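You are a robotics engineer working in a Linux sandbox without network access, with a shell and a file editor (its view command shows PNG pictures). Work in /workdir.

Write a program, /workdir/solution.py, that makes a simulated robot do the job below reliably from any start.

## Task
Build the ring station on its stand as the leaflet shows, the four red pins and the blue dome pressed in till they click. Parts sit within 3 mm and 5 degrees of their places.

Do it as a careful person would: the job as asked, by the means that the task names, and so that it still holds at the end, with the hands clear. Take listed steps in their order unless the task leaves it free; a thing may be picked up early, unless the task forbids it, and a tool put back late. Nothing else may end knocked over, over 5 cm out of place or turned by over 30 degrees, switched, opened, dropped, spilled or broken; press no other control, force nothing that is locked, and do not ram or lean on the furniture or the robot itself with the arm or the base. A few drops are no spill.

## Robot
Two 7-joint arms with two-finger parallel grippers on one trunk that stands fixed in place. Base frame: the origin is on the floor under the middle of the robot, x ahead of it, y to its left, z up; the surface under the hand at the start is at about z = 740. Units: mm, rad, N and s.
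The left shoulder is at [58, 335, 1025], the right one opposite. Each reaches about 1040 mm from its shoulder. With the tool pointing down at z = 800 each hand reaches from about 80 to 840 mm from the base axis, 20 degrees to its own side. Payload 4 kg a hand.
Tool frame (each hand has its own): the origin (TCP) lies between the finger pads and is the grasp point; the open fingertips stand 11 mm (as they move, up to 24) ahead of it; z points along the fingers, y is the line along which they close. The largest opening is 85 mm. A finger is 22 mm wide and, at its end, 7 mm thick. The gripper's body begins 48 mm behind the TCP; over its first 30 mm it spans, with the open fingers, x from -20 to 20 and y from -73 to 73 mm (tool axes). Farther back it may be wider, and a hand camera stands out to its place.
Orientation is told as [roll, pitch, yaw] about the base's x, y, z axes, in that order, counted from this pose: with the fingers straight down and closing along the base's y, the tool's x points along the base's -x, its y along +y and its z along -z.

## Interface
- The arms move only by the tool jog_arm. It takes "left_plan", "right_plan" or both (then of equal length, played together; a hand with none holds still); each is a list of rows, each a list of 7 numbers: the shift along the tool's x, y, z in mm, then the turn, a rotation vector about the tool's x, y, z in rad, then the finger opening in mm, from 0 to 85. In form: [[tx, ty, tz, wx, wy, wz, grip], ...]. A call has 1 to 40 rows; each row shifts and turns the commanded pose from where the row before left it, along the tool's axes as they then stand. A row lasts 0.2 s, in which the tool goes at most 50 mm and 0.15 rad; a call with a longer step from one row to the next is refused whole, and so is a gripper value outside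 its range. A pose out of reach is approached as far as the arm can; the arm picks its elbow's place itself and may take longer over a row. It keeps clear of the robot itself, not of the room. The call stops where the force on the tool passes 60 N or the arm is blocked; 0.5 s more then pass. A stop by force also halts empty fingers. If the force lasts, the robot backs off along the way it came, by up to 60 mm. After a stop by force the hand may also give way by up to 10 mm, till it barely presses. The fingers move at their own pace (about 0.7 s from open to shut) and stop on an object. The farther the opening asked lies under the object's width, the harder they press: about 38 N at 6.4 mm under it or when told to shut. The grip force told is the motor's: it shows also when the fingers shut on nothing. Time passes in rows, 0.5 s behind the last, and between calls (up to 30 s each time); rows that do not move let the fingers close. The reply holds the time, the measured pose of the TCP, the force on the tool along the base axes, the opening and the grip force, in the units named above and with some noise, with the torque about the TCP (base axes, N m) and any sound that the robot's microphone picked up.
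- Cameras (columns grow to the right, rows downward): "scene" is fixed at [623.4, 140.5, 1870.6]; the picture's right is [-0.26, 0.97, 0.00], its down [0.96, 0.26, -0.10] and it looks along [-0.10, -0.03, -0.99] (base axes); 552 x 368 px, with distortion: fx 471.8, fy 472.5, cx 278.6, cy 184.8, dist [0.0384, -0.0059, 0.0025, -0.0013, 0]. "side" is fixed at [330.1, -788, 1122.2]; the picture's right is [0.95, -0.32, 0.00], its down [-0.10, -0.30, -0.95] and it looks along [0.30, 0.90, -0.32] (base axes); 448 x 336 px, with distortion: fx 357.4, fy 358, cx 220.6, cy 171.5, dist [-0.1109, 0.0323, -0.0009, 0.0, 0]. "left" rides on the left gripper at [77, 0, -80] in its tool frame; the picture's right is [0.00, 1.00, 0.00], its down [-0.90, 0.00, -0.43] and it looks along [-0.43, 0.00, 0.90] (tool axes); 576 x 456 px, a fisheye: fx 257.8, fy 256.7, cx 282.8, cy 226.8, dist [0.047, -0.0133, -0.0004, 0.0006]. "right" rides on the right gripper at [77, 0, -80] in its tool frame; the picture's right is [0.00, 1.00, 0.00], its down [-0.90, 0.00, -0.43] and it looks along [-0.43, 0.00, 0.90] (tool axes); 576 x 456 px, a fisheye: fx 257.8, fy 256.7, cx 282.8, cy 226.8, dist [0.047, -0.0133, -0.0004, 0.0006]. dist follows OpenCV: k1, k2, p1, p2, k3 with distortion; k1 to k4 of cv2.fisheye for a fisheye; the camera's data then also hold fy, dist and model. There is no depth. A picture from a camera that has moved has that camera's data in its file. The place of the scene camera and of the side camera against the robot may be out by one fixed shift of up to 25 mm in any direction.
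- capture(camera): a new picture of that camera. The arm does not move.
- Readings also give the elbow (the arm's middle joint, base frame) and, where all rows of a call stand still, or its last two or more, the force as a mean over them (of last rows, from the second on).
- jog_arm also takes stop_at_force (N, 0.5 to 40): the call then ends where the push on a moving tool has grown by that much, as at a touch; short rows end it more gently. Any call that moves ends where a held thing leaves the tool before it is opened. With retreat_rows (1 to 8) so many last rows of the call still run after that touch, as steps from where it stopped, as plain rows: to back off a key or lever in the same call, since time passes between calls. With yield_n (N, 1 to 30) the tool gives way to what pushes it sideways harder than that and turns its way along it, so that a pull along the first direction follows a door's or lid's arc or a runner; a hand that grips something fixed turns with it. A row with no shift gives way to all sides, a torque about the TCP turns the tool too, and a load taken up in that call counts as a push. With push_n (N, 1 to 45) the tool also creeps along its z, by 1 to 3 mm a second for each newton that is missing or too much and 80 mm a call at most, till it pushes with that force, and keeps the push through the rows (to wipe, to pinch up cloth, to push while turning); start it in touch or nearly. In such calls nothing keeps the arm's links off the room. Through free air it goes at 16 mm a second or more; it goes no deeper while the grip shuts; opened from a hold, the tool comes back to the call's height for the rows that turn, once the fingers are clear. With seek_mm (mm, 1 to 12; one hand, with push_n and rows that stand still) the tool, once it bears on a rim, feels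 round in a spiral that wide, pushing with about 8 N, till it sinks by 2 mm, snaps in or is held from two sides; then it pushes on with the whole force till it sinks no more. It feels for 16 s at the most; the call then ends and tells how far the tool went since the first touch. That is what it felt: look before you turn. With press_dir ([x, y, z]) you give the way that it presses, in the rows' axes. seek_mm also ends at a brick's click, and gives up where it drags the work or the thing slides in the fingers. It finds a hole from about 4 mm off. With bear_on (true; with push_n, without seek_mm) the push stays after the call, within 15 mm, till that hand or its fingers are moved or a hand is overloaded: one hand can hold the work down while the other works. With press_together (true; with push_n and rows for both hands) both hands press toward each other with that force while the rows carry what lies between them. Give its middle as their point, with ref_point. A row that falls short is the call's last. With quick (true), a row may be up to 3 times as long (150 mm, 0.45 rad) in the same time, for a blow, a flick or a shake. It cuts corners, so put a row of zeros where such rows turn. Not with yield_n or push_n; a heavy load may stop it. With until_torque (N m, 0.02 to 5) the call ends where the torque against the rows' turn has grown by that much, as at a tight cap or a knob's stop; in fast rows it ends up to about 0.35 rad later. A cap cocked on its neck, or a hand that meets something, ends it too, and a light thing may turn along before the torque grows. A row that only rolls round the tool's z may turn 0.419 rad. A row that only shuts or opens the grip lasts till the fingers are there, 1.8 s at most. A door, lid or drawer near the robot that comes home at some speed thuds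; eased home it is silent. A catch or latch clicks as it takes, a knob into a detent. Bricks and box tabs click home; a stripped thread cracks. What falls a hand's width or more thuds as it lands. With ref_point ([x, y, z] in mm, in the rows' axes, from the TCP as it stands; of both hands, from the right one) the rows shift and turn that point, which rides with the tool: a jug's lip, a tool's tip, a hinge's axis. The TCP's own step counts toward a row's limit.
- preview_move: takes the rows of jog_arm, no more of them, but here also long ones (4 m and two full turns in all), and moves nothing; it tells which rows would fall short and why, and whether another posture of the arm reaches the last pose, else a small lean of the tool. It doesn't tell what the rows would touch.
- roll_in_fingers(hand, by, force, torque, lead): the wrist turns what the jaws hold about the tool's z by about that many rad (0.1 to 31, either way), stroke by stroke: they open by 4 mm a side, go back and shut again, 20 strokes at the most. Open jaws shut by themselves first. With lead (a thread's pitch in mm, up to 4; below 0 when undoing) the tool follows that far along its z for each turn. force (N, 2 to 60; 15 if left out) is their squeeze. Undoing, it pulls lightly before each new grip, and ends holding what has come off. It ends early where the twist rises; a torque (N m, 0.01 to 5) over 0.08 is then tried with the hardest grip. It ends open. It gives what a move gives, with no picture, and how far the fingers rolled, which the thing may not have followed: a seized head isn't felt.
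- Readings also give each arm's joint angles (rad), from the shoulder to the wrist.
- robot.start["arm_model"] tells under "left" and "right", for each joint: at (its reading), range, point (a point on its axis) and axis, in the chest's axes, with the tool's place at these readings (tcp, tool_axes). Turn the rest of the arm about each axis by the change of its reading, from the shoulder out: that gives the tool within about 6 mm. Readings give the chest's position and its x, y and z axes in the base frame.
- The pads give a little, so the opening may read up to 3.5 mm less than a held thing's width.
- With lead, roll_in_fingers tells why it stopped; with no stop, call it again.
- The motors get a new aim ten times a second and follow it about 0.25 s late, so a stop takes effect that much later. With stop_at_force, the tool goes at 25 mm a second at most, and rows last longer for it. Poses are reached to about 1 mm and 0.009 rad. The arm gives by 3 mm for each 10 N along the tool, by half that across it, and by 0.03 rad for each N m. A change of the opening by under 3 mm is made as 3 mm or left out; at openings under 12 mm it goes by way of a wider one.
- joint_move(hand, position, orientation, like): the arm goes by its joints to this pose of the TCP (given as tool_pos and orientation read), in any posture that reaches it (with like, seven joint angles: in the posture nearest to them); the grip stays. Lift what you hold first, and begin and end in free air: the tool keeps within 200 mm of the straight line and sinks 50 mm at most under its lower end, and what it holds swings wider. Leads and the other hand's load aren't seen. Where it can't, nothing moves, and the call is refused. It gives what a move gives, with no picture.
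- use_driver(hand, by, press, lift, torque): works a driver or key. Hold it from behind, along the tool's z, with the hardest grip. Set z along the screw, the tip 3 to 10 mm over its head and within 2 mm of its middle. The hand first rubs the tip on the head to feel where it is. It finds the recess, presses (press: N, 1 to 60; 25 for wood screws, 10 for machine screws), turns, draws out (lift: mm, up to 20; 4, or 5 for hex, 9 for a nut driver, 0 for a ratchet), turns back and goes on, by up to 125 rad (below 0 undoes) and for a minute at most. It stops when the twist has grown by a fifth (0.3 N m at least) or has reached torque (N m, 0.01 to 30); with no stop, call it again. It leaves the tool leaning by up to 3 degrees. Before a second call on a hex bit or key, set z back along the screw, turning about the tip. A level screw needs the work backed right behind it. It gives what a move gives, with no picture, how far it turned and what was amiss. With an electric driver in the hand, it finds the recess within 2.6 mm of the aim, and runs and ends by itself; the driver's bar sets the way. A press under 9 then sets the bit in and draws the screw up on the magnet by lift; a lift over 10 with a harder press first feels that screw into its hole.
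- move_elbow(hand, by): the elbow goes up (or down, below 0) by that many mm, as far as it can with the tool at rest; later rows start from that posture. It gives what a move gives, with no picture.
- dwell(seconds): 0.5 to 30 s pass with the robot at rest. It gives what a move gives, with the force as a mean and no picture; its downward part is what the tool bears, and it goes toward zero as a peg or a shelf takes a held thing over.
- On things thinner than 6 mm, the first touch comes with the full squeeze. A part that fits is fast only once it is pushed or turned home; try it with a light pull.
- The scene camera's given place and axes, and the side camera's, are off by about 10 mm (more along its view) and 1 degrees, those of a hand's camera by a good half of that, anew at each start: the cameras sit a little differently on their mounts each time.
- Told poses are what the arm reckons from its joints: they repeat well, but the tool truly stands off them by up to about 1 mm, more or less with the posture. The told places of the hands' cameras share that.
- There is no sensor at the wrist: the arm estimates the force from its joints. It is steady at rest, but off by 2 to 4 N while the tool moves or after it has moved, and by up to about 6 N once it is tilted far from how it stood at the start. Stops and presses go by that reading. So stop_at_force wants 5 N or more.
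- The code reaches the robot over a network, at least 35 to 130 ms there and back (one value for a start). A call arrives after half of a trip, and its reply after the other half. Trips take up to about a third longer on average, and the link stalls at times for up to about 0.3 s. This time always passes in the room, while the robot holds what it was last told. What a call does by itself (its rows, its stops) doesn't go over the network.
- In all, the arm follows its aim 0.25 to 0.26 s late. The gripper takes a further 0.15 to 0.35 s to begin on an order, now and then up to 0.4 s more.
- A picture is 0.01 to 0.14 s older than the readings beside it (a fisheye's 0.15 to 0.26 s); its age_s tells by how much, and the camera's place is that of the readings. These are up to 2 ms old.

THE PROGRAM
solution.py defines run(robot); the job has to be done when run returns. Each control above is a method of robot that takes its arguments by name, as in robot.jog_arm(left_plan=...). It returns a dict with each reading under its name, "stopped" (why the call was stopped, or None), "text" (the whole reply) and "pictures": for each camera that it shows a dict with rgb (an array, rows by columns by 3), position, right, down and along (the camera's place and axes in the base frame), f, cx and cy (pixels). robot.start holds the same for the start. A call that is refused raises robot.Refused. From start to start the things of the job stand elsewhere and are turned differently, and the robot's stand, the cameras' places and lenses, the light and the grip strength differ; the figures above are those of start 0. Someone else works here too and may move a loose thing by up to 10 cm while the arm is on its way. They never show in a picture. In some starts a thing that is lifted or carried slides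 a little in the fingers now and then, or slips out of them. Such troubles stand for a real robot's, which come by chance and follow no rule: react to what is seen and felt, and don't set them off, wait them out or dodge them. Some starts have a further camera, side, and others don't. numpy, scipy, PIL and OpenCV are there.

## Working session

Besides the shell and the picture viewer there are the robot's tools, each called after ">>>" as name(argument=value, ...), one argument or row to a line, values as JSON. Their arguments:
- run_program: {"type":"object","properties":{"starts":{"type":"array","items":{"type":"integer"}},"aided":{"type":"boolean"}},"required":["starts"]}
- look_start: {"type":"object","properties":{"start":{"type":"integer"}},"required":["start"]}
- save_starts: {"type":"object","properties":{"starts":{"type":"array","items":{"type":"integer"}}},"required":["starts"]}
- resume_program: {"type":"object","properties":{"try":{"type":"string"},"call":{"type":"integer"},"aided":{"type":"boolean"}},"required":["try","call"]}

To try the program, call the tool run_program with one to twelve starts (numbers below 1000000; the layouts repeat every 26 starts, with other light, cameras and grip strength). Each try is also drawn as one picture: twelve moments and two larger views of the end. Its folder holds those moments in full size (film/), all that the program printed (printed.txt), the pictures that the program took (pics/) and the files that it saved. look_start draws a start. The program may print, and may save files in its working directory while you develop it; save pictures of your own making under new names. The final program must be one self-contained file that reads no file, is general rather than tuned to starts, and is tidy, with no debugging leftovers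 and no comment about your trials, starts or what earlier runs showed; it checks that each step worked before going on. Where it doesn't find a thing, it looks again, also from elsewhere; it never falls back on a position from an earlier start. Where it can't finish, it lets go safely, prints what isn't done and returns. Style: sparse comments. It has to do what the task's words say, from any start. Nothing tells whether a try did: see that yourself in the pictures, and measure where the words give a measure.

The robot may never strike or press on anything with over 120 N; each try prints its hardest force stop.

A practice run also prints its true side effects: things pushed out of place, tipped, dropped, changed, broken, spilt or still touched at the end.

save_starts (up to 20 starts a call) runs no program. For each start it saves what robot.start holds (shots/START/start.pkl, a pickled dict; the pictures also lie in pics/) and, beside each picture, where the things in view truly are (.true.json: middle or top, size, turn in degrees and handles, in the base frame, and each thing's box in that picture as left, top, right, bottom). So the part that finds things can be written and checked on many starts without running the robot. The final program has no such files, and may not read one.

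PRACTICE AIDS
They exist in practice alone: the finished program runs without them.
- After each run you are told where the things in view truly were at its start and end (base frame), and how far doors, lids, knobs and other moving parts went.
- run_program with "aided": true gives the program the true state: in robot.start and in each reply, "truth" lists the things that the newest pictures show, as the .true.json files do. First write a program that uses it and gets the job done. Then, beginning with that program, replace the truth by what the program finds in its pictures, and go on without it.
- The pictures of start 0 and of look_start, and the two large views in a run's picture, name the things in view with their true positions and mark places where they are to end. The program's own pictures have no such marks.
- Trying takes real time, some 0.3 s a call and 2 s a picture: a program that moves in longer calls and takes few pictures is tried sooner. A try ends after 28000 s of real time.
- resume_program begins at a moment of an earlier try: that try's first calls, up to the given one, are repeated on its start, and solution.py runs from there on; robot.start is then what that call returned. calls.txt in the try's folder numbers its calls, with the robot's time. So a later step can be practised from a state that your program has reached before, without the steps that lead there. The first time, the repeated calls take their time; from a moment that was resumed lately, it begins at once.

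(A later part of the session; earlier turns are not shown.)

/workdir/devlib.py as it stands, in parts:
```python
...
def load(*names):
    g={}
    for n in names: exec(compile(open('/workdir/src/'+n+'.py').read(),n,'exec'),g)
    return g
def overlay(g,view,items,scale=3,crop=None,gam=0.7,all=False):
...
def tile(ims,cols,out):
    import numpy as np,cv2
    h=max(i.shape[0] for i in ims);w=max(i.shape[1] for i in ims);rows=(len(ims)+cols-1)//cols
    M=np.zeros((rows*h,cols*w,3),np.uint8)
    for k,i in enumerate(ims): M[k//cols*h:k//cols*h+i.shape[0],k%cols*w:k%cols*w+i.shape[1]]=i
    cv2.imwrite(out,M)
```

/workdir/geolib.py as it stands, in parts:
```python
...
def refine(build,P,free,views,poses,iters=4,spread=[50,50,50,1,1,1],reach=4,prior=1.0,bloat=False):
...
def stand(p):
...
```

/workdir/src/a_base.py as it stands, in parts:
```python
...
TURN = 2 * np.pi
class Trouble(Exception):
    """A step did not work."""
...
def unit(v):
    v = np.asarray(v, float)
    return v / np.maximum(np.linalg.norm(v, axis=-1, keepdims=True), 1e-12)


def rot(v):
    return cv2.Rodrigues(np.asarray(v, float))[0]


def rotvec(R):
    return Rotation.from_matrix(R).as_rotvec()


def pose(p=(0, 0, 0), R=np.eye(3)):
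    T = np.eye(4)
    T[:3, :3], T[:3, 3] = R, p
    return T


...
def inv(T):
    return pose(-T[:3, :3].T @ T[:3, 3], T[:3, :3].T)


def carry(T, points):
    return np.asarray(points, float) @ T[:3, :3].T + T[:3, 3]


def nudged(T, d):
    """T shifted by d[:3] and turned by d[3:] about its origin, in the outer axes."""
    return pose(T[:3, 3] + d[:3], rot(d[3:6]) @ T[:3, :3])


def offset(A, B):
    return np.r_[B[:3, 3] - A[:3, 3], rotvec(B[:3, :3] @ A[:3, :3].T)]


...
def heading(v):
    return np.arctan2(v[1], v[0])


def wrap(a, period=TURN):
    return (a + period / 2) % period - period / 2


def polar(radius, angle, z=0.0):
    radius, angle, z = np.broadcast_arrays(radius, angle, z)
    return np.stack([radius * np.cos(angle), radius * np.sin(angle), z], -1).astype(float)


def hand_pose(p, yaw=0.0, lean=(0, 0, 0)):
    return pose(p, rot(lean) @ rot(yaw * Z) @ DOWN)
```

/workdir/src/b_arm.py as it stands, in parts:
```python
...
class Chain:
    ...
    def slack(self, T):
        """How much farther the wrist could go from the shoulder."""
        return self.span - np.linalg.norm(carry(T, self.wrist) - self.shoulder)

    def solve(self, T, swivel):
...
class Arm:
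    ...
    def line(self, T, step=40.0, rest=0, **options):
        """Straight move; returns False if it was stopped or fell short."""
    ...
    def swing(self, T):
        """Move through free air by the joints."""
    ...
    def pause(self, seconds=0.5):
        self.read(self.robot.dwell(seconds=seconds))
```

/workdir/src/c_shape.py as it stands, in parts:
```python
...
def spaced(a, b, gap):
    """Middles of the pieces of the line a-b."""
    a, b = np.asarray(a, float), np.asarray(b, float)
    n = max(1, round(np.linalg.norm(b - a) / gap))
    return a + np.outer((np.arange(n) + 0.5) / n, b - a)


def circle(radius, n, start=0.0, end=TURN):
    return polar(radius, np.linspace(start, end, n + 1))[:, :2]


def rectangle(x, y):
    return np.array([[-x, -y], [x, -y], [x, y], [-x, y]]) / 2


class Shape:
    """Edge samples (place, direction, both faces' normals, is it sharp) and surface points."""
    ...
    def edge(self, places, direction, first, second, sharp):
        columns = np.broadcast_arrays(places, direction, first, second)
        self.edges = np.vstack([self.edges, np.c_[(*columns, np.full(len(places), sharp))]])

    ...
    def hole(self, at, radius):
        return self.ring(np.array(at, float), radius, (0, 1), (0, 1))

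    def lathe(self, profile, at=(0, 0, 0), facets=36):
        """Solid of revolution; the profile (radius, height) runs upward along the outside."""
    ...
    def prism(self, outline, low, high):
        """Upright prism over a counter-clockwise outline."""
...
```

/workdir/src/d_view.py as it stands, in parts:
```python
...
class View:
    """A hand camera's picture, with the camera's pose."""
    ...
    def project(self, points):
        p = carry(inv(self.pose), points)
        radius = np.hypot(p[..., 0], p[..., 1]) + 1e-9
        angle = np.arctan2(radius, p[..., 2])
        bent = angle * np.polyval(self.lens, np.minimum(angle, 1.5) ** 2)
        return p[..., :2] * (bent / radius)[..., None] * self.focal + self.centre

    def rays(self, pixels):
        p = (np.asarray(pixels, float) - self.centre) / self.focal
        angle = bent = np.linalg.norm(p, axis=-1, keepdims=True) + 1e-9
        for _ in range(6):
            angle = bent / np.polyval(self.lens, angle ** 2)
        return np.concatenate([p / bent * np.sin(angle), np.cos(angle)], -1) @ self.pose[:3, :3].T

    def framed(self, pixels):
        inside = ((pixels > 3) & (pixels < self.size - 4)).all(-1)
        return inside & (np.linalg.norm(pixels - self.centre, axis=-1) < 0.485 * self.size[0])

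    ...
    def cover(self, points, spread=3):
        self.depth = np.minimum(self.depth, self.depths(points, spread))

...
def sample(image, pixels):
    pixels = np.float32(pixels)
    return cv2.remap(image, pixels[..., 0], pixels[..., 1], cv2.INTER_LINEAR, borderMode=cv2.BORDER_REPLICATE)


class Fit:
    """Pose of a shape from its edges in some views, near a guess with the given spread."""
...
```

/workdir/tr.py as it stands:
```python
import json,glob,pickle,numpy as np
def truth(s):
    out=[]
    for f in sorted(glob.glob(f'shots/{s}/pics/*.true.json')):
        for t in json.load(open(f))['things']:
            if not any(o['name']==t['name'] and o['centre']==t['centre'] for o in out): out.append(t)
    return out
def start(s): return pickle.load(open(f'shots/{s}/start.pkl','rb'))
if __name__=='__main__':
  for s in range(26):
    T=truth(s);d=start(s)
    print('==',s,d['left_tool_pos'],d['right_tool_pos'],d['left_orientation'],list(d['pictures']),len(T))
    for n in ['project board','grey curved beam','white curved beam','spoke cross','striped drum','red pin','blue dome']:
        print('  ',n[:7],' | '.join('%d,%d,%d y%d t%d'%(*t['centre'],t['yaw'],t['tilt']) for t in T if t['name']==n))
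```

View /workdir/v/a.png

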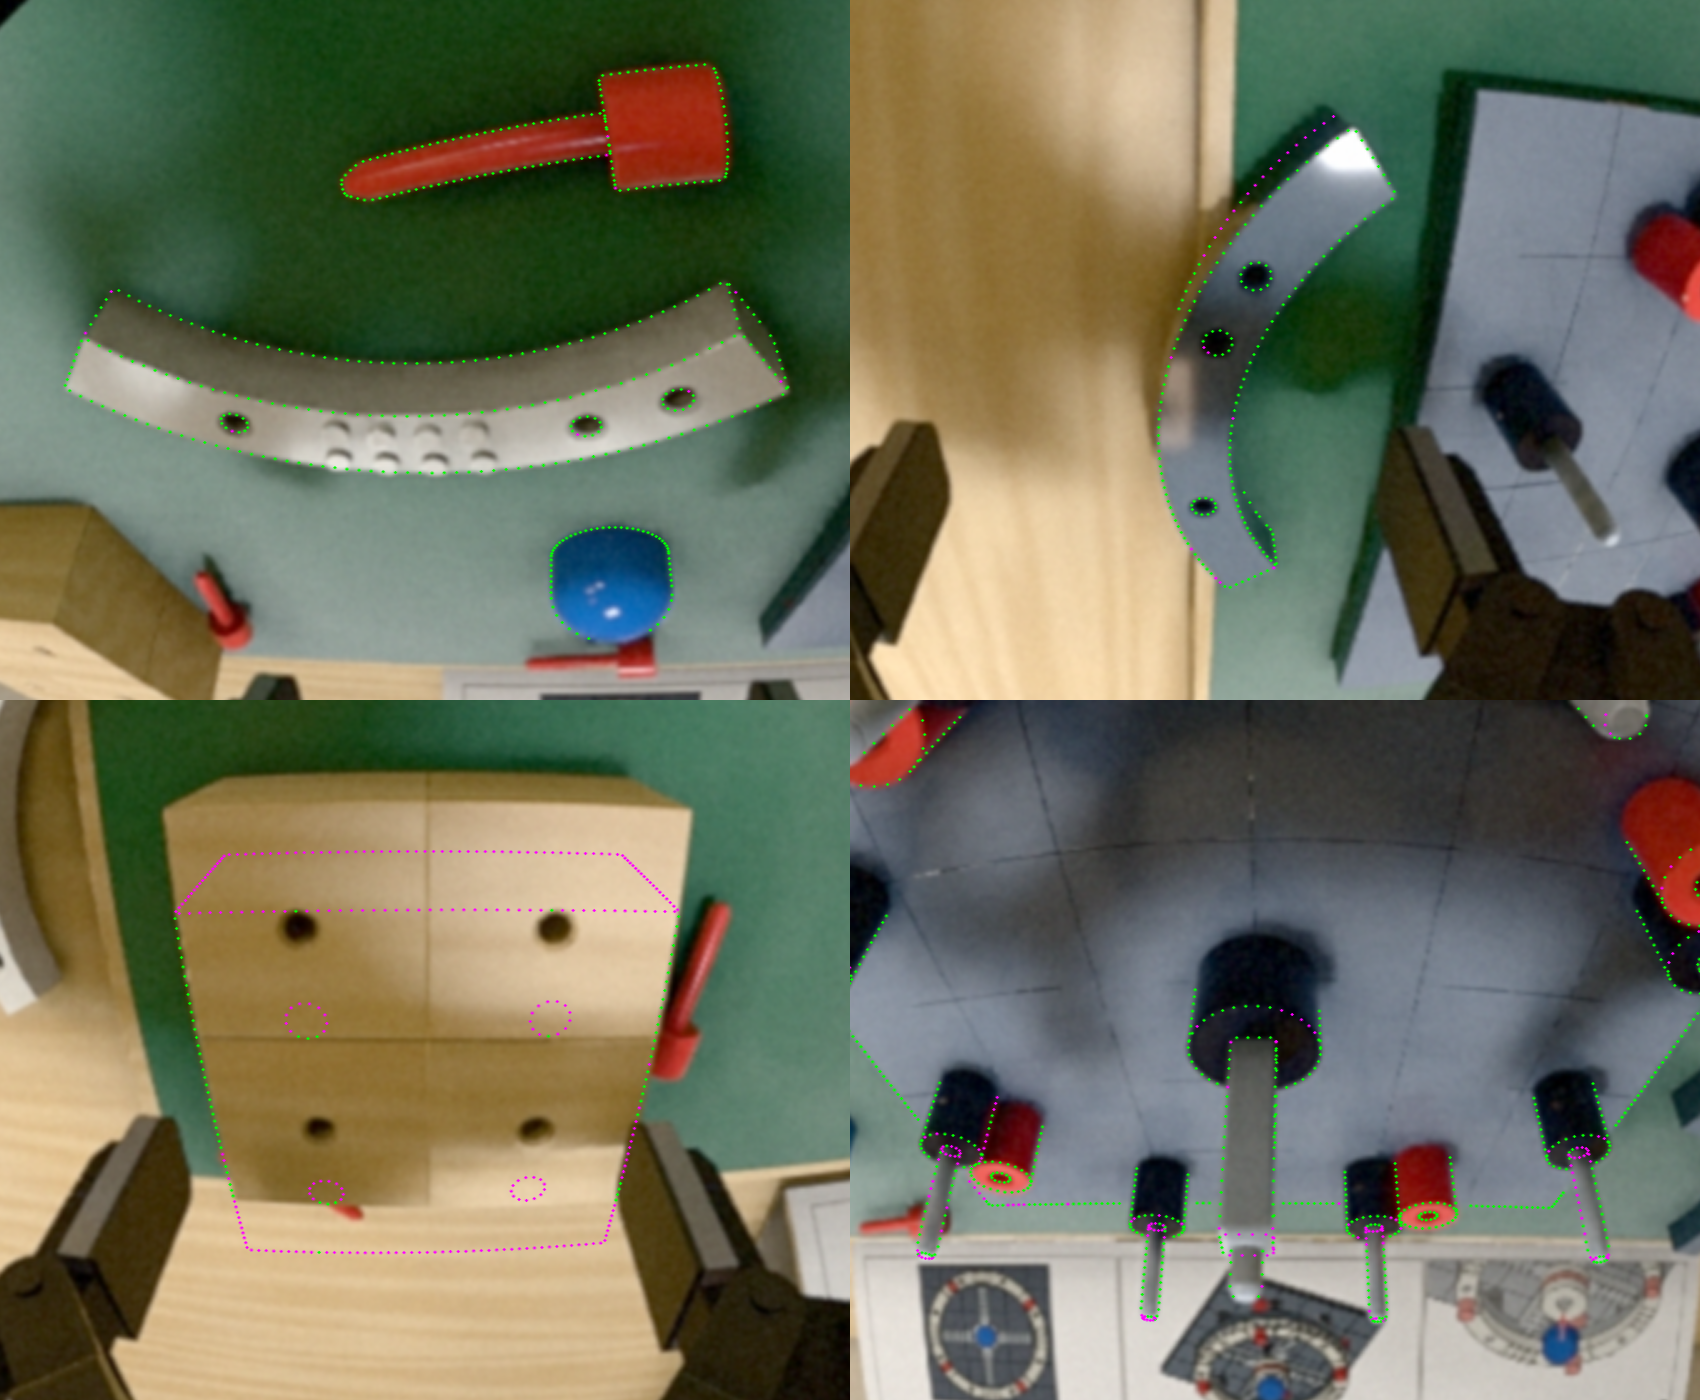

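```bash
cd /workdir; cat > geo5.py <<'E'
from geolib import *
import tr
P,_=pickle.load(open('v/stand.pkl','rb'));P.update(t=12.8,hq=57.6,top=65.6,h=19.2,hs=19.2,hc=19.2,rp=7.8,rs=8,a=34,Rs=80,w=192)
sh=stand(P)
ims=[]
gx,gy=np.meshgrid(np.arange(-200,330,2.5),np.arange(-600,600,2.5),indexing='ij')
for s in range(26):
    d=tr.start(s);T=tr.truth(s)
    best=None
    for side in ('left','right'):
        v=View(d['pictures'][side])
        r=v.rgb;red=(r[...,0]>1.8*r[...,1]+5)&(r[...,0]>1.8*r[...,2])&(r[...,0]>60)
        n,lab,st,c=cv2.connectedComponentsWithStats(red.astype(np.uint8))
        c=c[1:][st[1:,4]>12];ray=v.rays(c);p=v.pose[:3,3]+ray*((777-v.pose[2,3])/ray[:,2])[:,None]
        for i,j in itertools.permutations(range(len(p)),2):
            if abs(np.linalg.norm(p[i]-p[j])-113)>10: continue
            m=(p[i]+p[j])/2+np.cross(Z,p[j]-p[i])/2
            yaw=wrap(heading(p[i]-m)-np.radians(34),np.pi/2)
            if (np.abs(np.linalg.norm(p-m,axis=1)-80)<8).sum()<3: continue
            f=Fit([v],sh,pose([m[0],m[1],762],rot(yaw*Z)),[5,5,5,.02,.02,.03],(10,6,4))
            if best is None or f.score>best[0].score: best=(f,v,side)
    f,v,side=best;print(s,side,round(f.score,2),f.pose[:3,3],np.degrees(rotvec(f.pose[:3,:3])),round(v.focal[0]),v.size)
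    if s in (0,1,2,4,5,8,10,14,20,23,24,25):
        v=View(d['pictures']['right'],np.eye(4)) if 0 else v
        pts=carry(f.pose,np.stack([gx,gy,0*gx-12.8],-1));px=v.project(pts)
        im=np.ascontiguousarray((sample(v.rgb,px)*v.framed(px)[...,None]).astype(np.uint8)[...,::-1])
        def rect(c,w,h): cv2.polylines(im,[np.int32(((rectangle(w,h)+c)-[-200,-600])[:,::-1]/2.5)],True,(255,0,255))
        rect([5,0],300,840);rect([75,-335],96,96);rect([175,0],20,420)
        ims.append(im)
tile(ims,3,'v/a.png')
E
python3 geo5.py
```

```text
0 right 0.66 [623.7  103.2  756.53] [ 0.57  0.17 -0.19] 258 [576 456]
1 right 0.58 [675.39 -53.25 769.75] [-0.9  -0.91 -0.43] 258 [576 456]
2 left 0.57 [619.    52.35 766.4 ] [-0.19  0.3   0.05] 258 [576 456]
3 right 0.71 [630.4  -60.75 760.39] [-0.32 -0.21 -0.64] 258 [576 456]
4 right 0.52 [666.   105.58 759.52] [ 0.16  0.25 -0.86] 258 [576 456]
5 right 0.56 [665.5    4.81 767.46] [ 0.61 -0.05  0.28] 258 [576 456]
6 right 0.67 [620.7   58.09 763.84] [0.75 0.16 0.38] 258 [576 456]
7 left 0.65 [622.6  101.22 758.1 ] [0.29 0.26 0.44] 258 [576 456]
8 left 0.51 [670.92  94.64 767.02] [-0.14 -0.2  -0.09] 258 [576 456]
9 right 0.79 [627.12 -41.66 761.68] [0.03 0.15 0.41] 258 [576 456]
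10 right 0.49 [623.2   91.7  764.01] [0.75 0.66 0.83] 258 [576 456]
11 right 0.69 [624.81  52.32 768.37] [ 0.36 -0.47  0.09] 258 [576 456]
12 right 0.62 [625.35  46.23 757.78] [ 0.09 -0.13  0.04] 258 [576 456]
13 right 0.61 [629.29  54.05 749.85] [0.13 0.26 0.11] 258 [576 456]
14 left 0.51 [675.42 102.22 773.23] [-0.7  -1.16  0.07] 258 [576 456]
15 right 0.6 [621.94   2.56 759.57] [-0.08  0.07  0.15] 258 [576 456]
16 right 0.59 [628.16 -60.37 744.78] [-0.71  0.24 -1.  ] 258 [576 456]
17 left 0.58 [624.15  51.36 756.78] [-0.21  0.08  0.39] 258 [576 456]
18 right 0.74 [621.17  -2.43 768.13] [-0.13  0.01  0.21] 258 [576 456]
19 right 0.65 [624.88 -57.34 754.17] [-0.12 -0.41  0.06] 258 [576 456]
20 right 0.6 [668.26  91.62 764.9 ] [1.12 0.53 1.06] 258 [576 456]
21 right 0.71 [620.97 -48.27 765.97] [ 0.5  0.1 -0.2] 258 [576 456]
22 right 0.73 [616.94  99.18 758.44] [0.38 0.53 0.06] 258 [576 456]
23 left 0.67 [677.34  96.37 767.94] [-0.19 -0.78 -0.15] 258 [576 456]
24 right 0.66 [624.12 -52.91 763.48] [ 0.37 -0.04 -0.38] 258 [576 456]
25 left 0.64 [625.86 100.69 754.39] [-0.45  0.1  -0.06] 258 [576 456]
```

View /workdir/v/a.png

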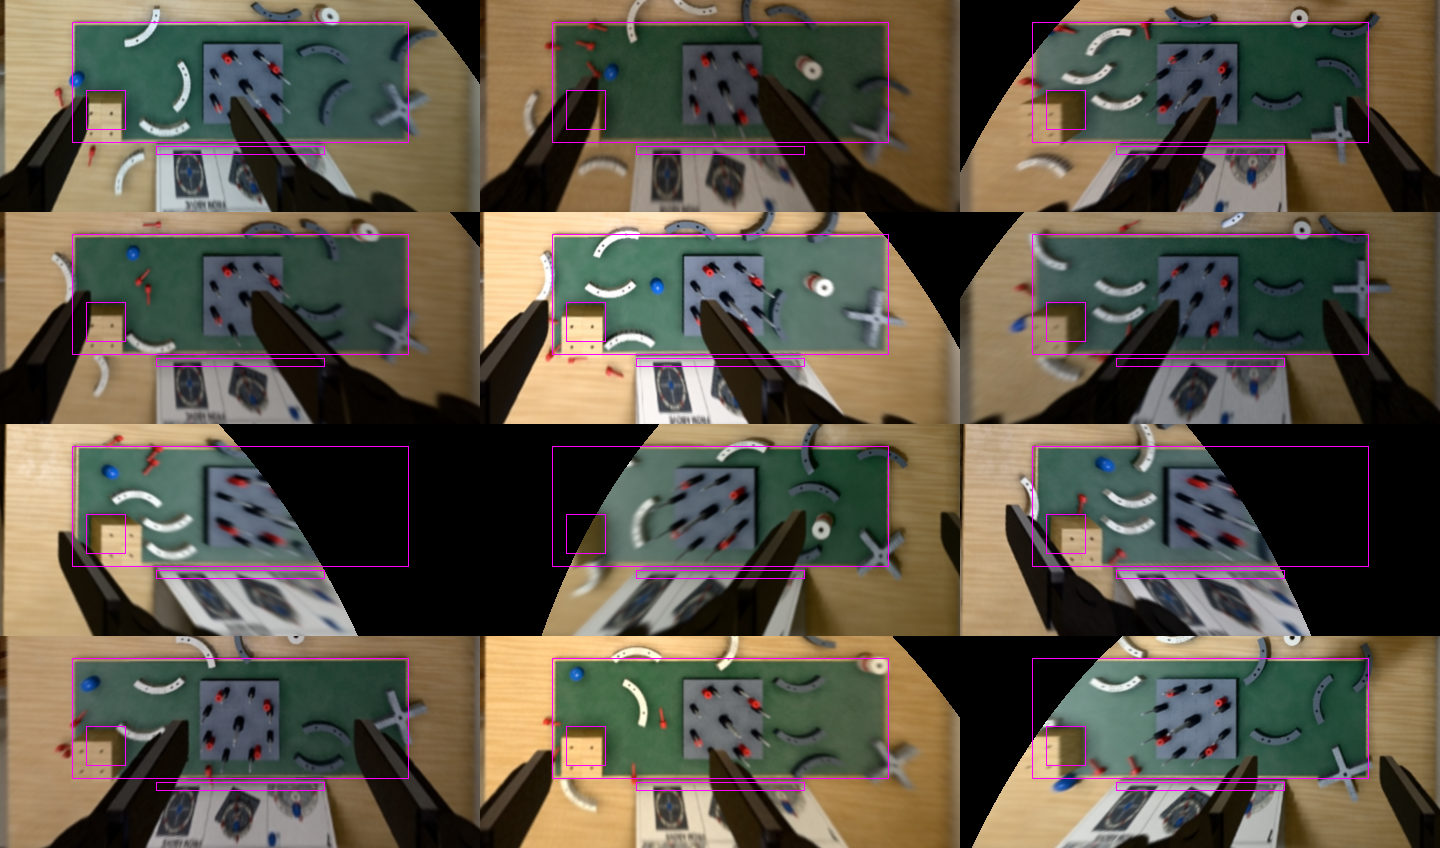

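```bash
cd /workdir; cat > geo6.py <<'E'
from geolib import *
import tr
S=pickle.load(open(glob.glob('runs/007*/shots.pkl')[0],'rb'));D=pickle.load(open('v/D3.pkl','rb'))
V={n:View(S[n]['pic'],D) for n in S}
St=pose([622.17,-50.13,761.66],rot(np.array([-.82,2.1,-1.2])/1000))
def block(p):
    s=Shape().prism(rectangle(p['w'],p['w']),-p['h'],0)
    for k in range(4): s.hole(polar(p['d']*2**.5,np.radians(45+90*k)),p['r'])
    return s
K=dict(w=96,h=36,d=24,r=3);KK=[V[n] for n in ['b0','b1','b2','w0','w4']]
f=Fit(KK,block(K),pose([695,-385,785]),[8,8,3,.01,.01,.01],(20,10,6,4));pk=[f.pose];K=refine(block,K,list(K),[KK],pk,6);print(carry(inv(St),pk[0][:3,3]))
def tri(obs):
    A=np.zeros((3,3));b=np.zeros(3)
    for n,p in obs:
        d=V[n].rays(p);M=np.eye(3)-np.outer(d,d);A+=M;b+=M@V[n].pose[:3,3]
    return carry(inv(St),np.linalg.solve(A,b))
print('leaf bottom right',tri([('low0',(144,245)),('low1',(101,247)),('low2',(109,224)),('top0',(108,325)),('w5',(239,287))]))
print('leaf bottom left',tri([('low0',(443,244)),('low1',(410,246)),('low2',(446,224)),('top2',(476,309))]))
print('leaf top right',tri([('low0',(168,405)),('low1',(143,400)),('low2',(145,400))]))
def leaf(p): return Shape(5).prism(rectangle(p['l'],p['w'])+[p['l']/2,0],-1,0)
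Lf=dict(l=340,w=420);LL=[V[n] for n in ['low0','low1','low2','s09','s10','s08','top0','w5','w2']]
T=St@pose([168,0,-19],rot(-1.05*Y));f=Fit(LL,leaf(Lf),T,[8,8,8,.01,.1,.01],(20,10,6,4));pl=[f.pose];Lf=refine(leaf,Lf,list(Lf),[LL],pl,8,reach=10,prior=20);print(offset(St,pl[0]))
def boxes(gp):
    tip=-33+np.sqrt(57**2-(gp/2-6.3)**2);h=gp/2
    out=[]
    for x,y0,y1,z0,z1 in [(11,h,h+7,tip-38,tip),(13.5,h+2,h+16,tip-50,tip-36),(14,h+6,h+30,tip-62,tip-44),(20,0,73 if gp>60 else 65,-90,-48)]:
        out+=[([-x,y0,z0],[x,y1,z1]),([-x,-y1,z0],[x,-y0,z1])]
    return out
S5=pickle.load(open(glob.glob('runs/005*/shots.pkl')[0],'rb'))
ims=[]
a=np.arctan2(0.4316,0.9021)
M=pose([77,0,-80],np.array([[0,-np.cos(a),-np.sin(a)],[1,0,0],[0,-np.sin(a),np.cos(a)]]))
for v,gp in [(V['g1'],85)]+[(View(S5['g%d'%k][0]),k) for k in (40,16,0)]:
    T=v.told@inv(M);im=cv2.resize((255*(v.rgb/255)**.5).astype(np.uint8)[...,::-1],None,fx=1.5,fy=1.5)
    for lo,hi in boxes(gp):
        C=np.array(list(itertools.product(*zip(lo,hi))))
        for i,j in itertools.combinations(range(8),2):
            if (C[i]!=C[j]).sum()==1: cv2.polylines(im,[np.int32(v.project(carry(T,np.linspace(C[i],C[j],10)))*1.5)],False,(0,255,0))
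    ims.append(im[250:])
tile(ims+[overlay(g,V['low1'],[(leaf(Lf),pl[0])],1.5)[250:]],2,'v/a.png')
E
python3 geo6.py; python3 - <<'E'
import cv2,numpy as np
ims=[]
for s in range(26):
    import json
    i=cv2.imread(f'/workdir/shots/{s}/pics/000_side.png');ims.append(cv2.resize(i[:200],None,fx=1,fy=1))
from devlib import tile
tile(ims[:16],4,'/workdir/v/b.png')
E
```

```text
scores [0.61]
{'w': (92.05, 0.1), 'h': (40.82, 0.21), 'd': (23.0, 0.06), 'r': (3.05, 0.06)}
[  75.53 -334.96   22.78]
leaf bottom right [ 160.93 -205.43   -5.86]
leaf bottom left [162.65 205.21  -8.14]
leaf top right [ 400.62 -257.38  273.12]
scores [0.4]
{'l': (339.43, 0.77), 'w': (419.95, 0.4)}
[157.98  -0.27 -17.55   0.    -0.95   0.  ]
```

View /workdir/v/a.png

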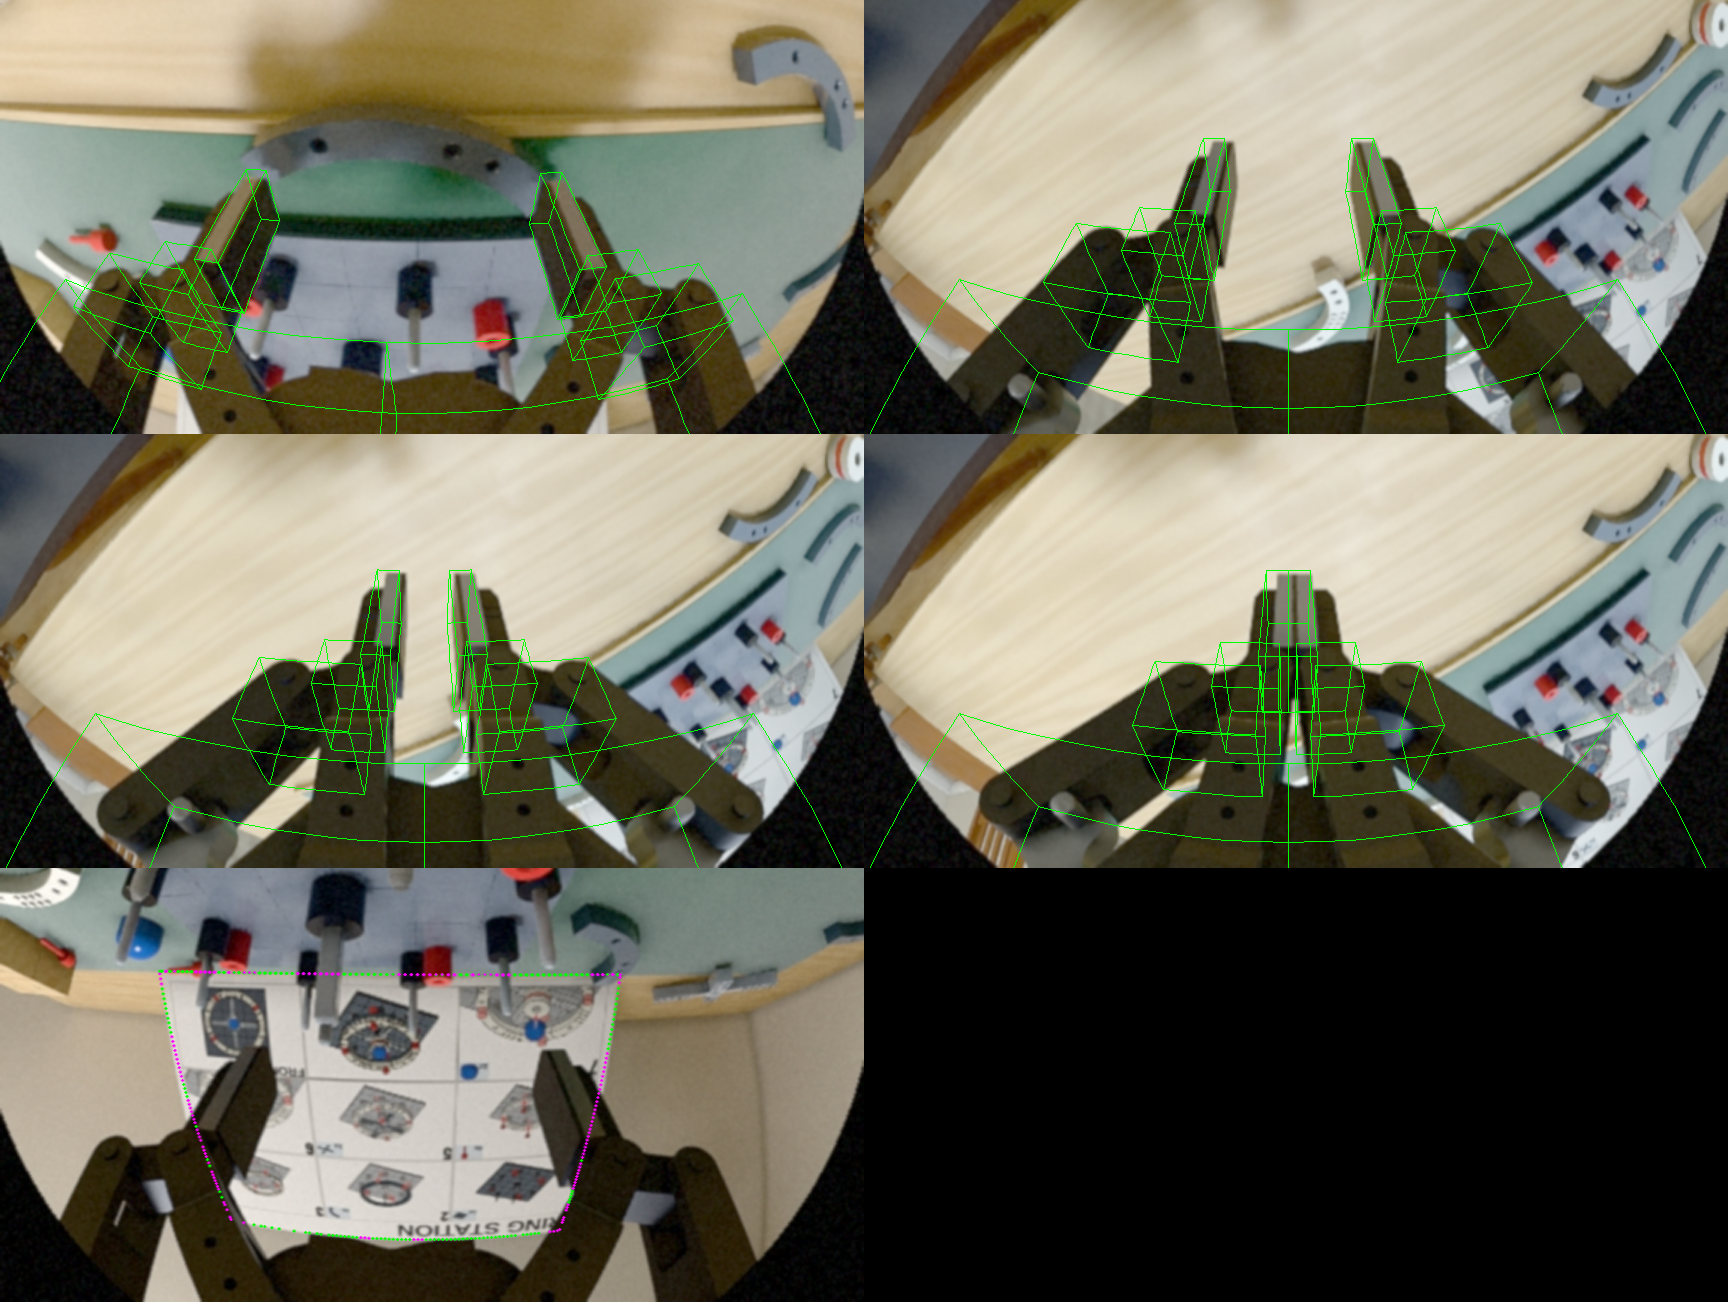

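View /workdir/v/b.png

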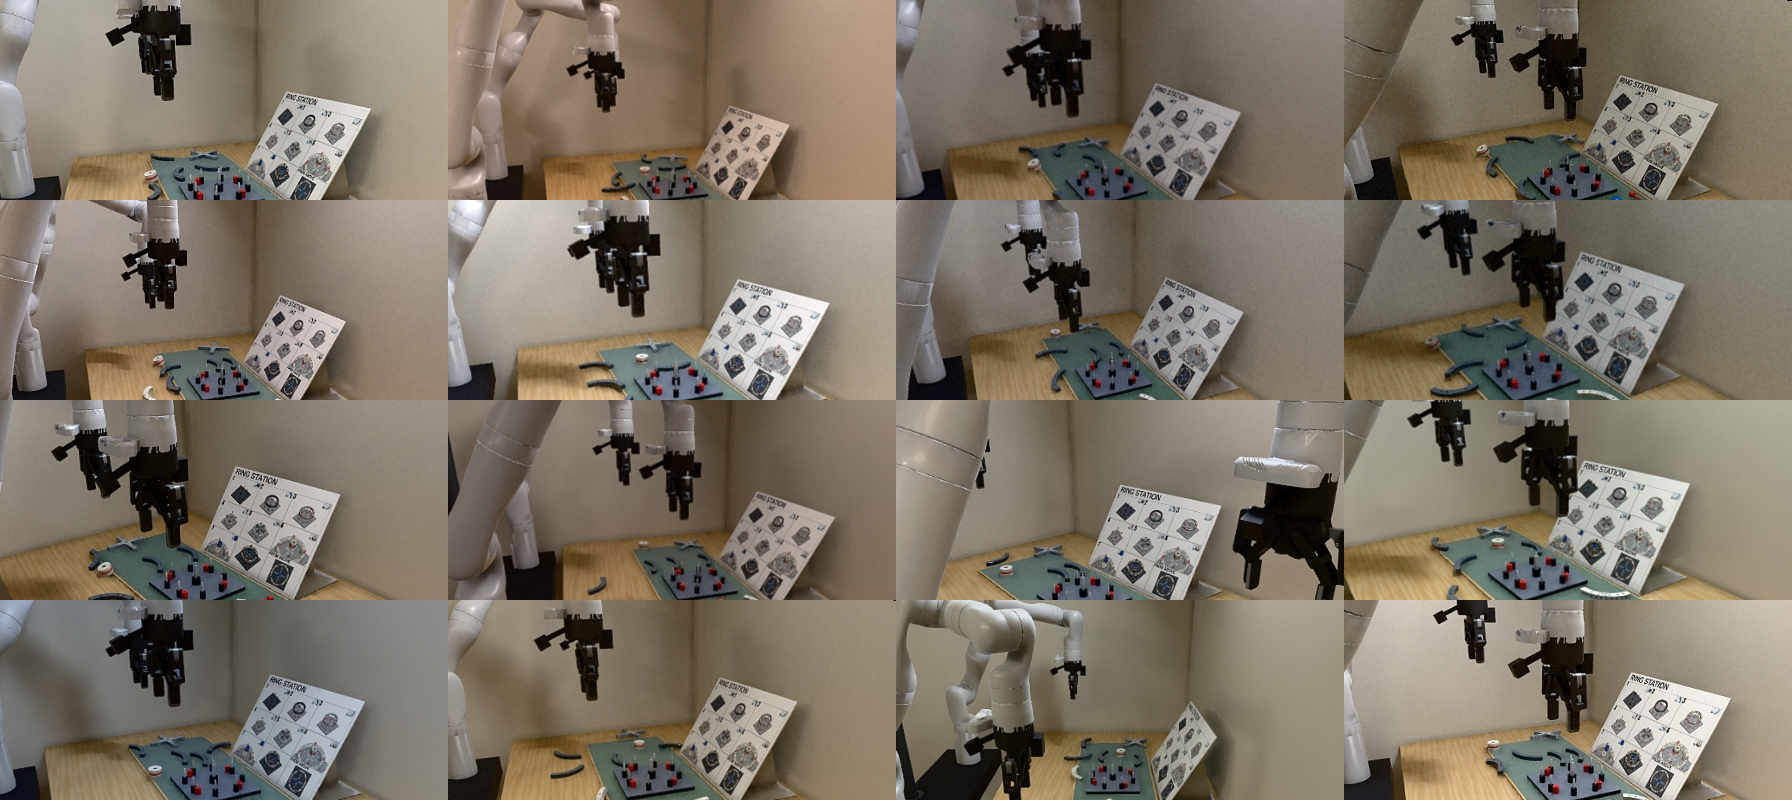

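```bash
cd /workdir; cat > src/e_kit.py <<'E'
# ---------------------------------------------------------------- the kit
# Heights are in the stand's frame, whose origin is the middle of the plate's top.

BRICK, RING, SOCKET = 12.8, 80.0, np.radians(34)
BOARD, TABLE, SEAT, POST_TIP, STUD_TIP = -12.8, -21.8, 19.2, 46.2, 65.6
PIN_SHAFT, PIN_HEAD, DRUM_HIGH, DOME_HIGH = 33.0, 13.0, 25.6, 22.6
BOARD_MIDDLE, BOARD_HALF = np.array([5.0, 0.0]), np.array([150.0, 420.0])
QUARTERS = np.arange(4) * TURN / 4


def stand_shape():
    shape = Shape().prism(rectangle(192, 192), BOARD, 0)
    for angle in (np.arange(8) + 0.5) * TURN / 8:
        shape.lathe([(7.8, 0), (7.8, SEAT), (2.4, SEAT), (2.4, POST_TIP - 2), (1.6, POST_TIP), (0, POST_TIP)],
                    polar(RING, angle), 24)
    for at in polar(RING, QUARTERS + SOCKET):
        shape.lathe([(7.9, 0), (7.9, SEAT), (0, SEAT)], at, 24).hole(at + SEAT * Z, 2.5)
    shape.lathe([(11.9, 0), (11.9, SEAT), (0, SEAT)]).prism(rectangle(7.8, 7.8), SEAT, 57.3)
    return shape.lathe([(2.4, 57.3), (2.4, STUD_TIP - 1), (1.5, STUD_TIP), (0, STUD_TIP)], facets=24)


def beam_shape(pin_hole):
    half = np.radians(44.8)
    outline = np.vstack([circle(88, 60, -half, half), circle(72, 54, half, -half)])
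    shape = Shape().prism(outline - [RING, 0], 0, BRICK)
    for at in polar(RING, [-TURN / 16, TURN / 16, pin_hole], BRICK):
        shape.hole(at - RING * X, 2.75)
    return shape


def cross_shape():
    arm = np.array([[11, -11, 0], [11, -7.9, 0], [68, -7.9, 0], [68, 7.9, 0], [11, 7.9, 0]])
    shape = Shape().prism(np.vstack([arm @ rot(a * Z).T for a in QUARTERS])[:, :2], 0, BRICK)
    for turn in (rot(a * Z) for a in QUARTERS):
        shape.edge(spaced([4.4, -4.4, BRICK], [4.4, 4.4, BRICK], 1) @ turn.T, turn @ Y, Z, Z, True)
    return shape


def drum_shape():
    return Shape(1.5).lathe([(0, 0), (20, 0), (20, DRUM_HIGH), (0, DRUM_HIGH)], facets=48).hole(DRUM_HIGH * Z, 6.2)


def dome_shape():
    cap = circle(1, 11, 0, TURN / 4) * [15.8, 11.4] + [0, DOME_HIGH - 11.4]
    return Shape(1.5).lathe([(0, 0), (15.8, 0), *cap], facets=48)


def pin_shape():
    return Shape(1.2).lathe([(0, -PIN_SHAFT), (1.3, -PIN_SHAFT), (2.5, 2.6 - PIN_SHAFT), (2.5, 0),
                             (7, 0), (7, PIN_HEAD), (0, PIN_HEAD)])


def scenery():
    """Surface points of the pin block and the leaflet."""
    block = Shape(3).prism(rectangle(92, 92) + [75, -335], BOARD, 23).skin
    leaflet = Shape(5).prism(rectangle(345, 424) + [172, 0], -2, 0).skin
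    return block, carry(pose([158, 0, -18], rot(-0.955 * Y)), leaflet)


# ---------------------------------------------------------------- the gripper

CAMERA = pose([77, 0, -80], np.column_stack([Y, unit([-0.902, 0, -0.4316]), unit([-0.4316, 0, 0.902])]))


def fingertip(opening):
    return np.sqrt(57 ** 2 - (opening / 2 - 6.3) ** 2) - 33


def finger_boxes(opening):
    tip, side = fingertip(opening), opening / 2
    one = np.array([[-11, side, tip - 38, 11, side + 7.5, tip],
                    [-8, side + 7, tip - 38, 8, side + 13, tip - 9],
                    [-14, side + 1, tip - 62, 14, side + 32, tip - 39],
                    [-20, side, -60, 20, side + 16, tip - 42],
                    [-20, 0, -85, 20, max(66, side + 31), -48]])
    return np.vstack([one, one[:, [0, 4, 2, 3, 1, 5]] * [1, -1, 1, 1, -1, 1]])


def hand_boxes(opening):
    return np.vstack([finger_boxes(opening), [[-38, -45, -140, 38, 45, -72], [-48, -48, -330, 88, 48, -138],
                                              [58, -16, -108, 102, 16, -68], [-62, -25, -125, -30, 25, -80]]])


def box_points(boxes, gap):
    points = []
    for box in boxes:
        ticks = [np.linspace(a, b, int((b - a) / gap) + 2) for a, b in zip(box[:3], box[3:])]
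        grid = np.stack(np.meshgrid(*ticks), -1).reshape(-1, 3)
        points.append(grid[((grid == box[:3]) | (grid == box[3:])).any(1)])
    return np.vstack(points)


def gap_to(boxes, points):
    """Least distance from the boxes to the points."""
    if not len(points):
        return np.inf
    beyond = np.maximum(boxes[:, None, :3] - points, points - boxes[:, None, 3:])
    return (np.linalg.norm(np.maximum(beyond, 0), axis=2) + np.minimum(beyond.max(2), 0)).min()


E
cat > src/g_cell.py <<'E'
# ---------------------------------------------------------------- the work cell

class Cell:
    """Both arms, the stand, and what is known to lie around."""

    def __init__(self, robot):
        self.robot = robot
        self.arms = [Arm(robot, "left"), Arm(robot, "right")]
        self.shape, self.stand = stand_shape(), None
        self.block, self.leaflet = scenery()

    def snap(self, arm):
        arm.pause()
        view = View(self.robot.capture(camera=arm.side)["pictures"][arm.side], arm.mount)
        view.tool = view.told @ inv(CAMERA)
        view.cover(carry(view.tool, box_points(finger_boxes(max(arm.opening, 0)), 1.5)), 3)
        return view

    def find_stand(self, view):
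        """The stand in one view, by its four red sockets."""
        red, green, blue = np.moveaxis(view.rgb, 2, 0)
        mask = (red > 2 * green + 5) & (red > 2 * blue) & (red > 50)
        _, _, stats, middles = cv2.connectedComponentsWithStats(np.uint8(mask))
        rays = view.rays(middles[1:][stats[1:, 4] > 12].reshape(-1, 2))
        rays = rays[rays[:, 2] < -0.3]
        eye, rays = view.pose[:3, 3], rays / -rays[:, 2:]
        guesses = []
        for a, b in itertools.permutations(rays, 2):
            height = RING * np.sqrt(2) / np.linalg.norm(b - a)
            middle = (a + b) / 2 + np.cross(Z, b - a) / 2
            yaw = wrap(heading(a - middle) - SOCKET, TURN / 4)
            sockets = middle * height + polar(RING, QUARTERS + SOCKET + yaw)
            miss = np.linalg.norm(sockets[:, None] - rays * height, axis=2).min(1)
            if abs(eye[2] - height - 775) < 45 and (miss < 10).sum() >= 3:
                guesses.append((np.minimum(miss, 12).sum(), pose(eye + middle * height - 13 * Z, rot(yaw * Z))))
        guesses.sort(key=lambda guess: guess[0])
        fits = [Fit([view], self.shape, T, [6, 6, 8, 0.02, 0.02, 0.04], (12, 7, 4, 3)) for _, T in guesses[:5]]
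        best = max(fits, key=lambda fit: fit.score, default=None)
        return best if best and best.score > 0.45 else None

    def reachable(self, arm, T, slack=15):
        """T, drawn toward the shoulder till the arm can take it."""
        back = unit((arm.chain.shoulder - carry(T, arm.chain.wrist)) * [1, 1, 0])
        while arm.chain.slack(T) < slack and abs(T[2, 3] - 900) < 300:
            T = pose(5 * back) @ T
        return T

    def park(self, arm):
        arm.swing(hand_pose([330, 450 * arm.sign, 980], wrap(heading(-arm.aim[:3, 0]) + 2.4) - 2.4))

    def calibrate(self, arm):
        """Finds how the camera truly sits on the hand, from several views of the stand."""
        seen = []
        middle = self.stand[:3, 3]
        lean = np.cross(Z, unit((arm.chain.shoulder - middle) * [1, 1, 0]))
        for yaw, tilt in [(0, 0.4), (-1.3, 0), (-2.6, 0.4), (-3.9, 0), (-2, 0.25), (-0.6, 0), (-3.3, 0.25)]:
            T = hand_pose(middle + 135 * Z + polar(15, yaw), yaw, tilt * lean)
            arm.swing(self.reachable(arm, T))
            view = self.snap(arm)
            fit = self.find_stand(view)
            if fit:
                seen.append((view, inv(view.pose) @ fit.pose))
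            if len(seen) < 4:
                continue

            def misses(x):
                mount, stand = nudged(np.eye(4), x[:6]), nudged(self.stand, x[6:])
                return np.ravel([offset(stand, view.told @ mount @ relative) / [0.3, 0.3, 0.3, 0.002, 0.002, 0.002]
                                 for view, relative in seen])
            answer = least_squares(misses, np.zeros(12), loss="soft_l1", x_scale=[1, 1, 1, 0.01, 0.01, 0.01] * 2)
            print('calib', arm.side, answer.x.round(3), np.abs(answer.fun).max().round(1))  # DEV
            if np.sort(np.abs(answer.fun).reshape(-1, 6).max(1))[3] < 2.5:
                arm.mount = nudged(np.eye(4), answer.x[:6])
                self.stand = arm.stand = nudged(self.stand, answer.x[6:])
                for view, _ in seen:
                    view.pose = view.told @ arm.mount
                return [view for view, _ in seen]
        raise Trouble(f"the {arm.side} camera could not be calibrated")


E
cat src/a_base.py src/b_arm.py src/c_shape.py src/d_view.py src/e_kit.py src/g_cell.py > solution.py; cat >> solution.py <<'E'
def run(robot):
    import pickle,time
    t0=time.time();cell=Cell(robot);data=[];raw=[]
    cap=robot.capture
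    class W:
        def __getattr__(s,n): return getattr(robot,n)
        def capture(s,**k):
            r=cap(**k);raw.append(r);return r
    cell.robot=W()
    snap0=cell.snap
    def snap(arm,tag='calib'):
        v=snap0(arm);r=raw[-1];data.append(dict(tag=tag,side=arm.side,pic=r['pictures'][arm.side],opening=arm.opening,truth=r.get('truth')));return v
    cell.snap=snap
    fits=[cell.find_stand(View(robot.start['pictures'][a.side])) for a in cell.arms]
    cell.stand=max([f for f in fits if f],key=lambda f:f.score).pose
    for a in cell.arms: cell.park(a)
    things=[]
    def note(tr):
        if isinstance(tr,dict): tr=tr['things']
        for t in tr or []:
            if not any(np.linalg.norm(np.subtract(o['centre'],t['centre']))<5 for o in things): things.append(t)
    note(robot.start['truth'])
    for a in cell.arms:
        cell.calibrate(a)
        for p,yaw in [([690,200*a.sign,960],-3.14),([690,450*a.sign,960],-3.14),([470,430*a.sign,960],-0.0),([470,150*a.sign,960],0)]:
            a.swing(cell.reachable(a,hand_pose(p,yaw)));snap(a,'survey');note(data[-1]['truth'])
        done=set()
        for t in list(things):
            c=np.array(t['centre'])
            if t['name'] in('project board','ring stand') or (t['name'][0] in 'gs')!=(a.side=='left'):continue
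            if t['name'] in done and (t['tilt'] in(0,90) and c[0]<790):continue
            done.add(t['name'])
            for dy in (-45,45):
                T=cell.reachable(a,hand_pose([c[0]+5,c[1]+dy,865],0,(0,-0.3*(c[0]>740),0)))
                if dy<0:a.swing(T)
                else:a.line(T)
                snap(a,'close '+t['name'])
        cell.park(a)
    print(time.time()-t0,a.text.split('\n')[0])
    pickle.dump(dict(data=data,mount={a.side:a.mount for a in cell.arms},stand={a.side:a.stand for a in cell.arms},things=things),open('data.pkl','wb'))
E
```

```text
(no output)
```

>>> run_program(
  starts=[1],
  aided=true,
)

```text
start 1: the program crashed; ended at 234 s after 81 calls; force stops 0; side effects: none; picture: runs/008_start1/film.png
truly, at the start (base frame, mm): grey curved beam middle [499.0, 20.0, 753.0], turned 179.0 degrees; white curved beam middle [508.0, -260.0, 754.0], turned 164.0 degrees; grey curved beam middle [508.0, 124.0, 751.0], turned 73.0 degrees; white curved beam middle [485.0, -120.0, 747.0], turned -110.0 degrees; grey curved beam middle [682.0, 348.0, 755.0], turned 87.0 degrees; white curved beam middle [763.0, -521.0, 747.0], turned -176.0 degrees; grey curved beam middle [756.0, 185.0, 755.0], turned -179.0 degrees; white curved beam middle [889.0, -345.0, 747.0], turned 88.0 degrees; spoke cross middle [805.0, 337.0, 756.0], turned -111.0 degrees; striped drum middle [630.0, 158.0, 762.0], turned -120.0 degrees; red pin middle [640.0, -366.0, 756.0], turned -53.0 degrees; red pin middle [536.0, -354.0, 756.0], turned -17.0 degrees; red pin middle [578.0, -386.0, 756.0], turned -17.0 degrees; red pin middle [586.0, -464.0, 753.0], turned -57.0 degrees; blue dome middle [645.0, -320.0, 760.0], turned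 -76.0 degrees; ring stand middle [673.0, -50.0, 788.0], turned -90.0 degrees
truly, at the end (base frame, mm): grey curved beam middle [499.0, 20.0, 753.0], turned 179.0 degrees; white curved beam middle [508.0, -260.0, 754.0], turned 164.0 degrees; grey curved beam middle [508.0, 124.0, 751.0], turned 73.0 degrees; white curved beam middle [485.0, -120.0, 747.0], turned -110.0 degrees; grey curved beam middle [682.0, 348.0, 755.0], turned 87.0 degrees; white curved beam middle [763.0, -521.0, 747.0], turned -176.0 degrees; grey curved beam middle [756.0, 185.0, 755.0], turned -179.0 degrees; white curved beam middle [889.0, -345.0, 747.0], turned 88.0 degrees; spoke cross middle [805.0, 337.0, 756.0], turned -111.0 degrees; striped drum middle [630.0, 158.0, 762.0], turned -120.0 degrees; red pin middle [640.0, -366.0, 756.0], turned -53.0 degrees; red pin middle [536.0, -354.0, 756.0], turned -17.0 degrees; red pin middle [578.0, -386.0, 756.0], turned -17.0 degrees; red pin middle [586.0, -464.0, 753.0], turned -57.0 degrees; blue dome middle [645.0, -320.0, 760.0], turned -76.0 degrees; project board middle [678.0, -50.0, 762.0], turned -90.0 degrees
calib left [-2.548e+00 -1.686e+00 -2.029e+00 -9.000e-03 -8.000e-03  3.000e-03
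 -2.216e+00  2.330e+00 -8.863e+00  1.700e-02  1.400e-02  8.000e-03] 0.9
calib right [-6.128e+00 -7.110e-01  5.368e+00  1.000e-02  1.800e-02  3.000e-03
  7.430e-01  1.434e+00  7.270e-01  3.000e-03 -1.000e-03 -2.000e-03] 0.6
Traceback (most recent call last):
  File "solution.py", line 622, in run
    if dy<0:a.swing(T)
            ~~~~~~~^^^
  File "solution.py", line 190, in swing
    raise Trouble("out of reach")
<run_path>.Trouble: out of reach
```

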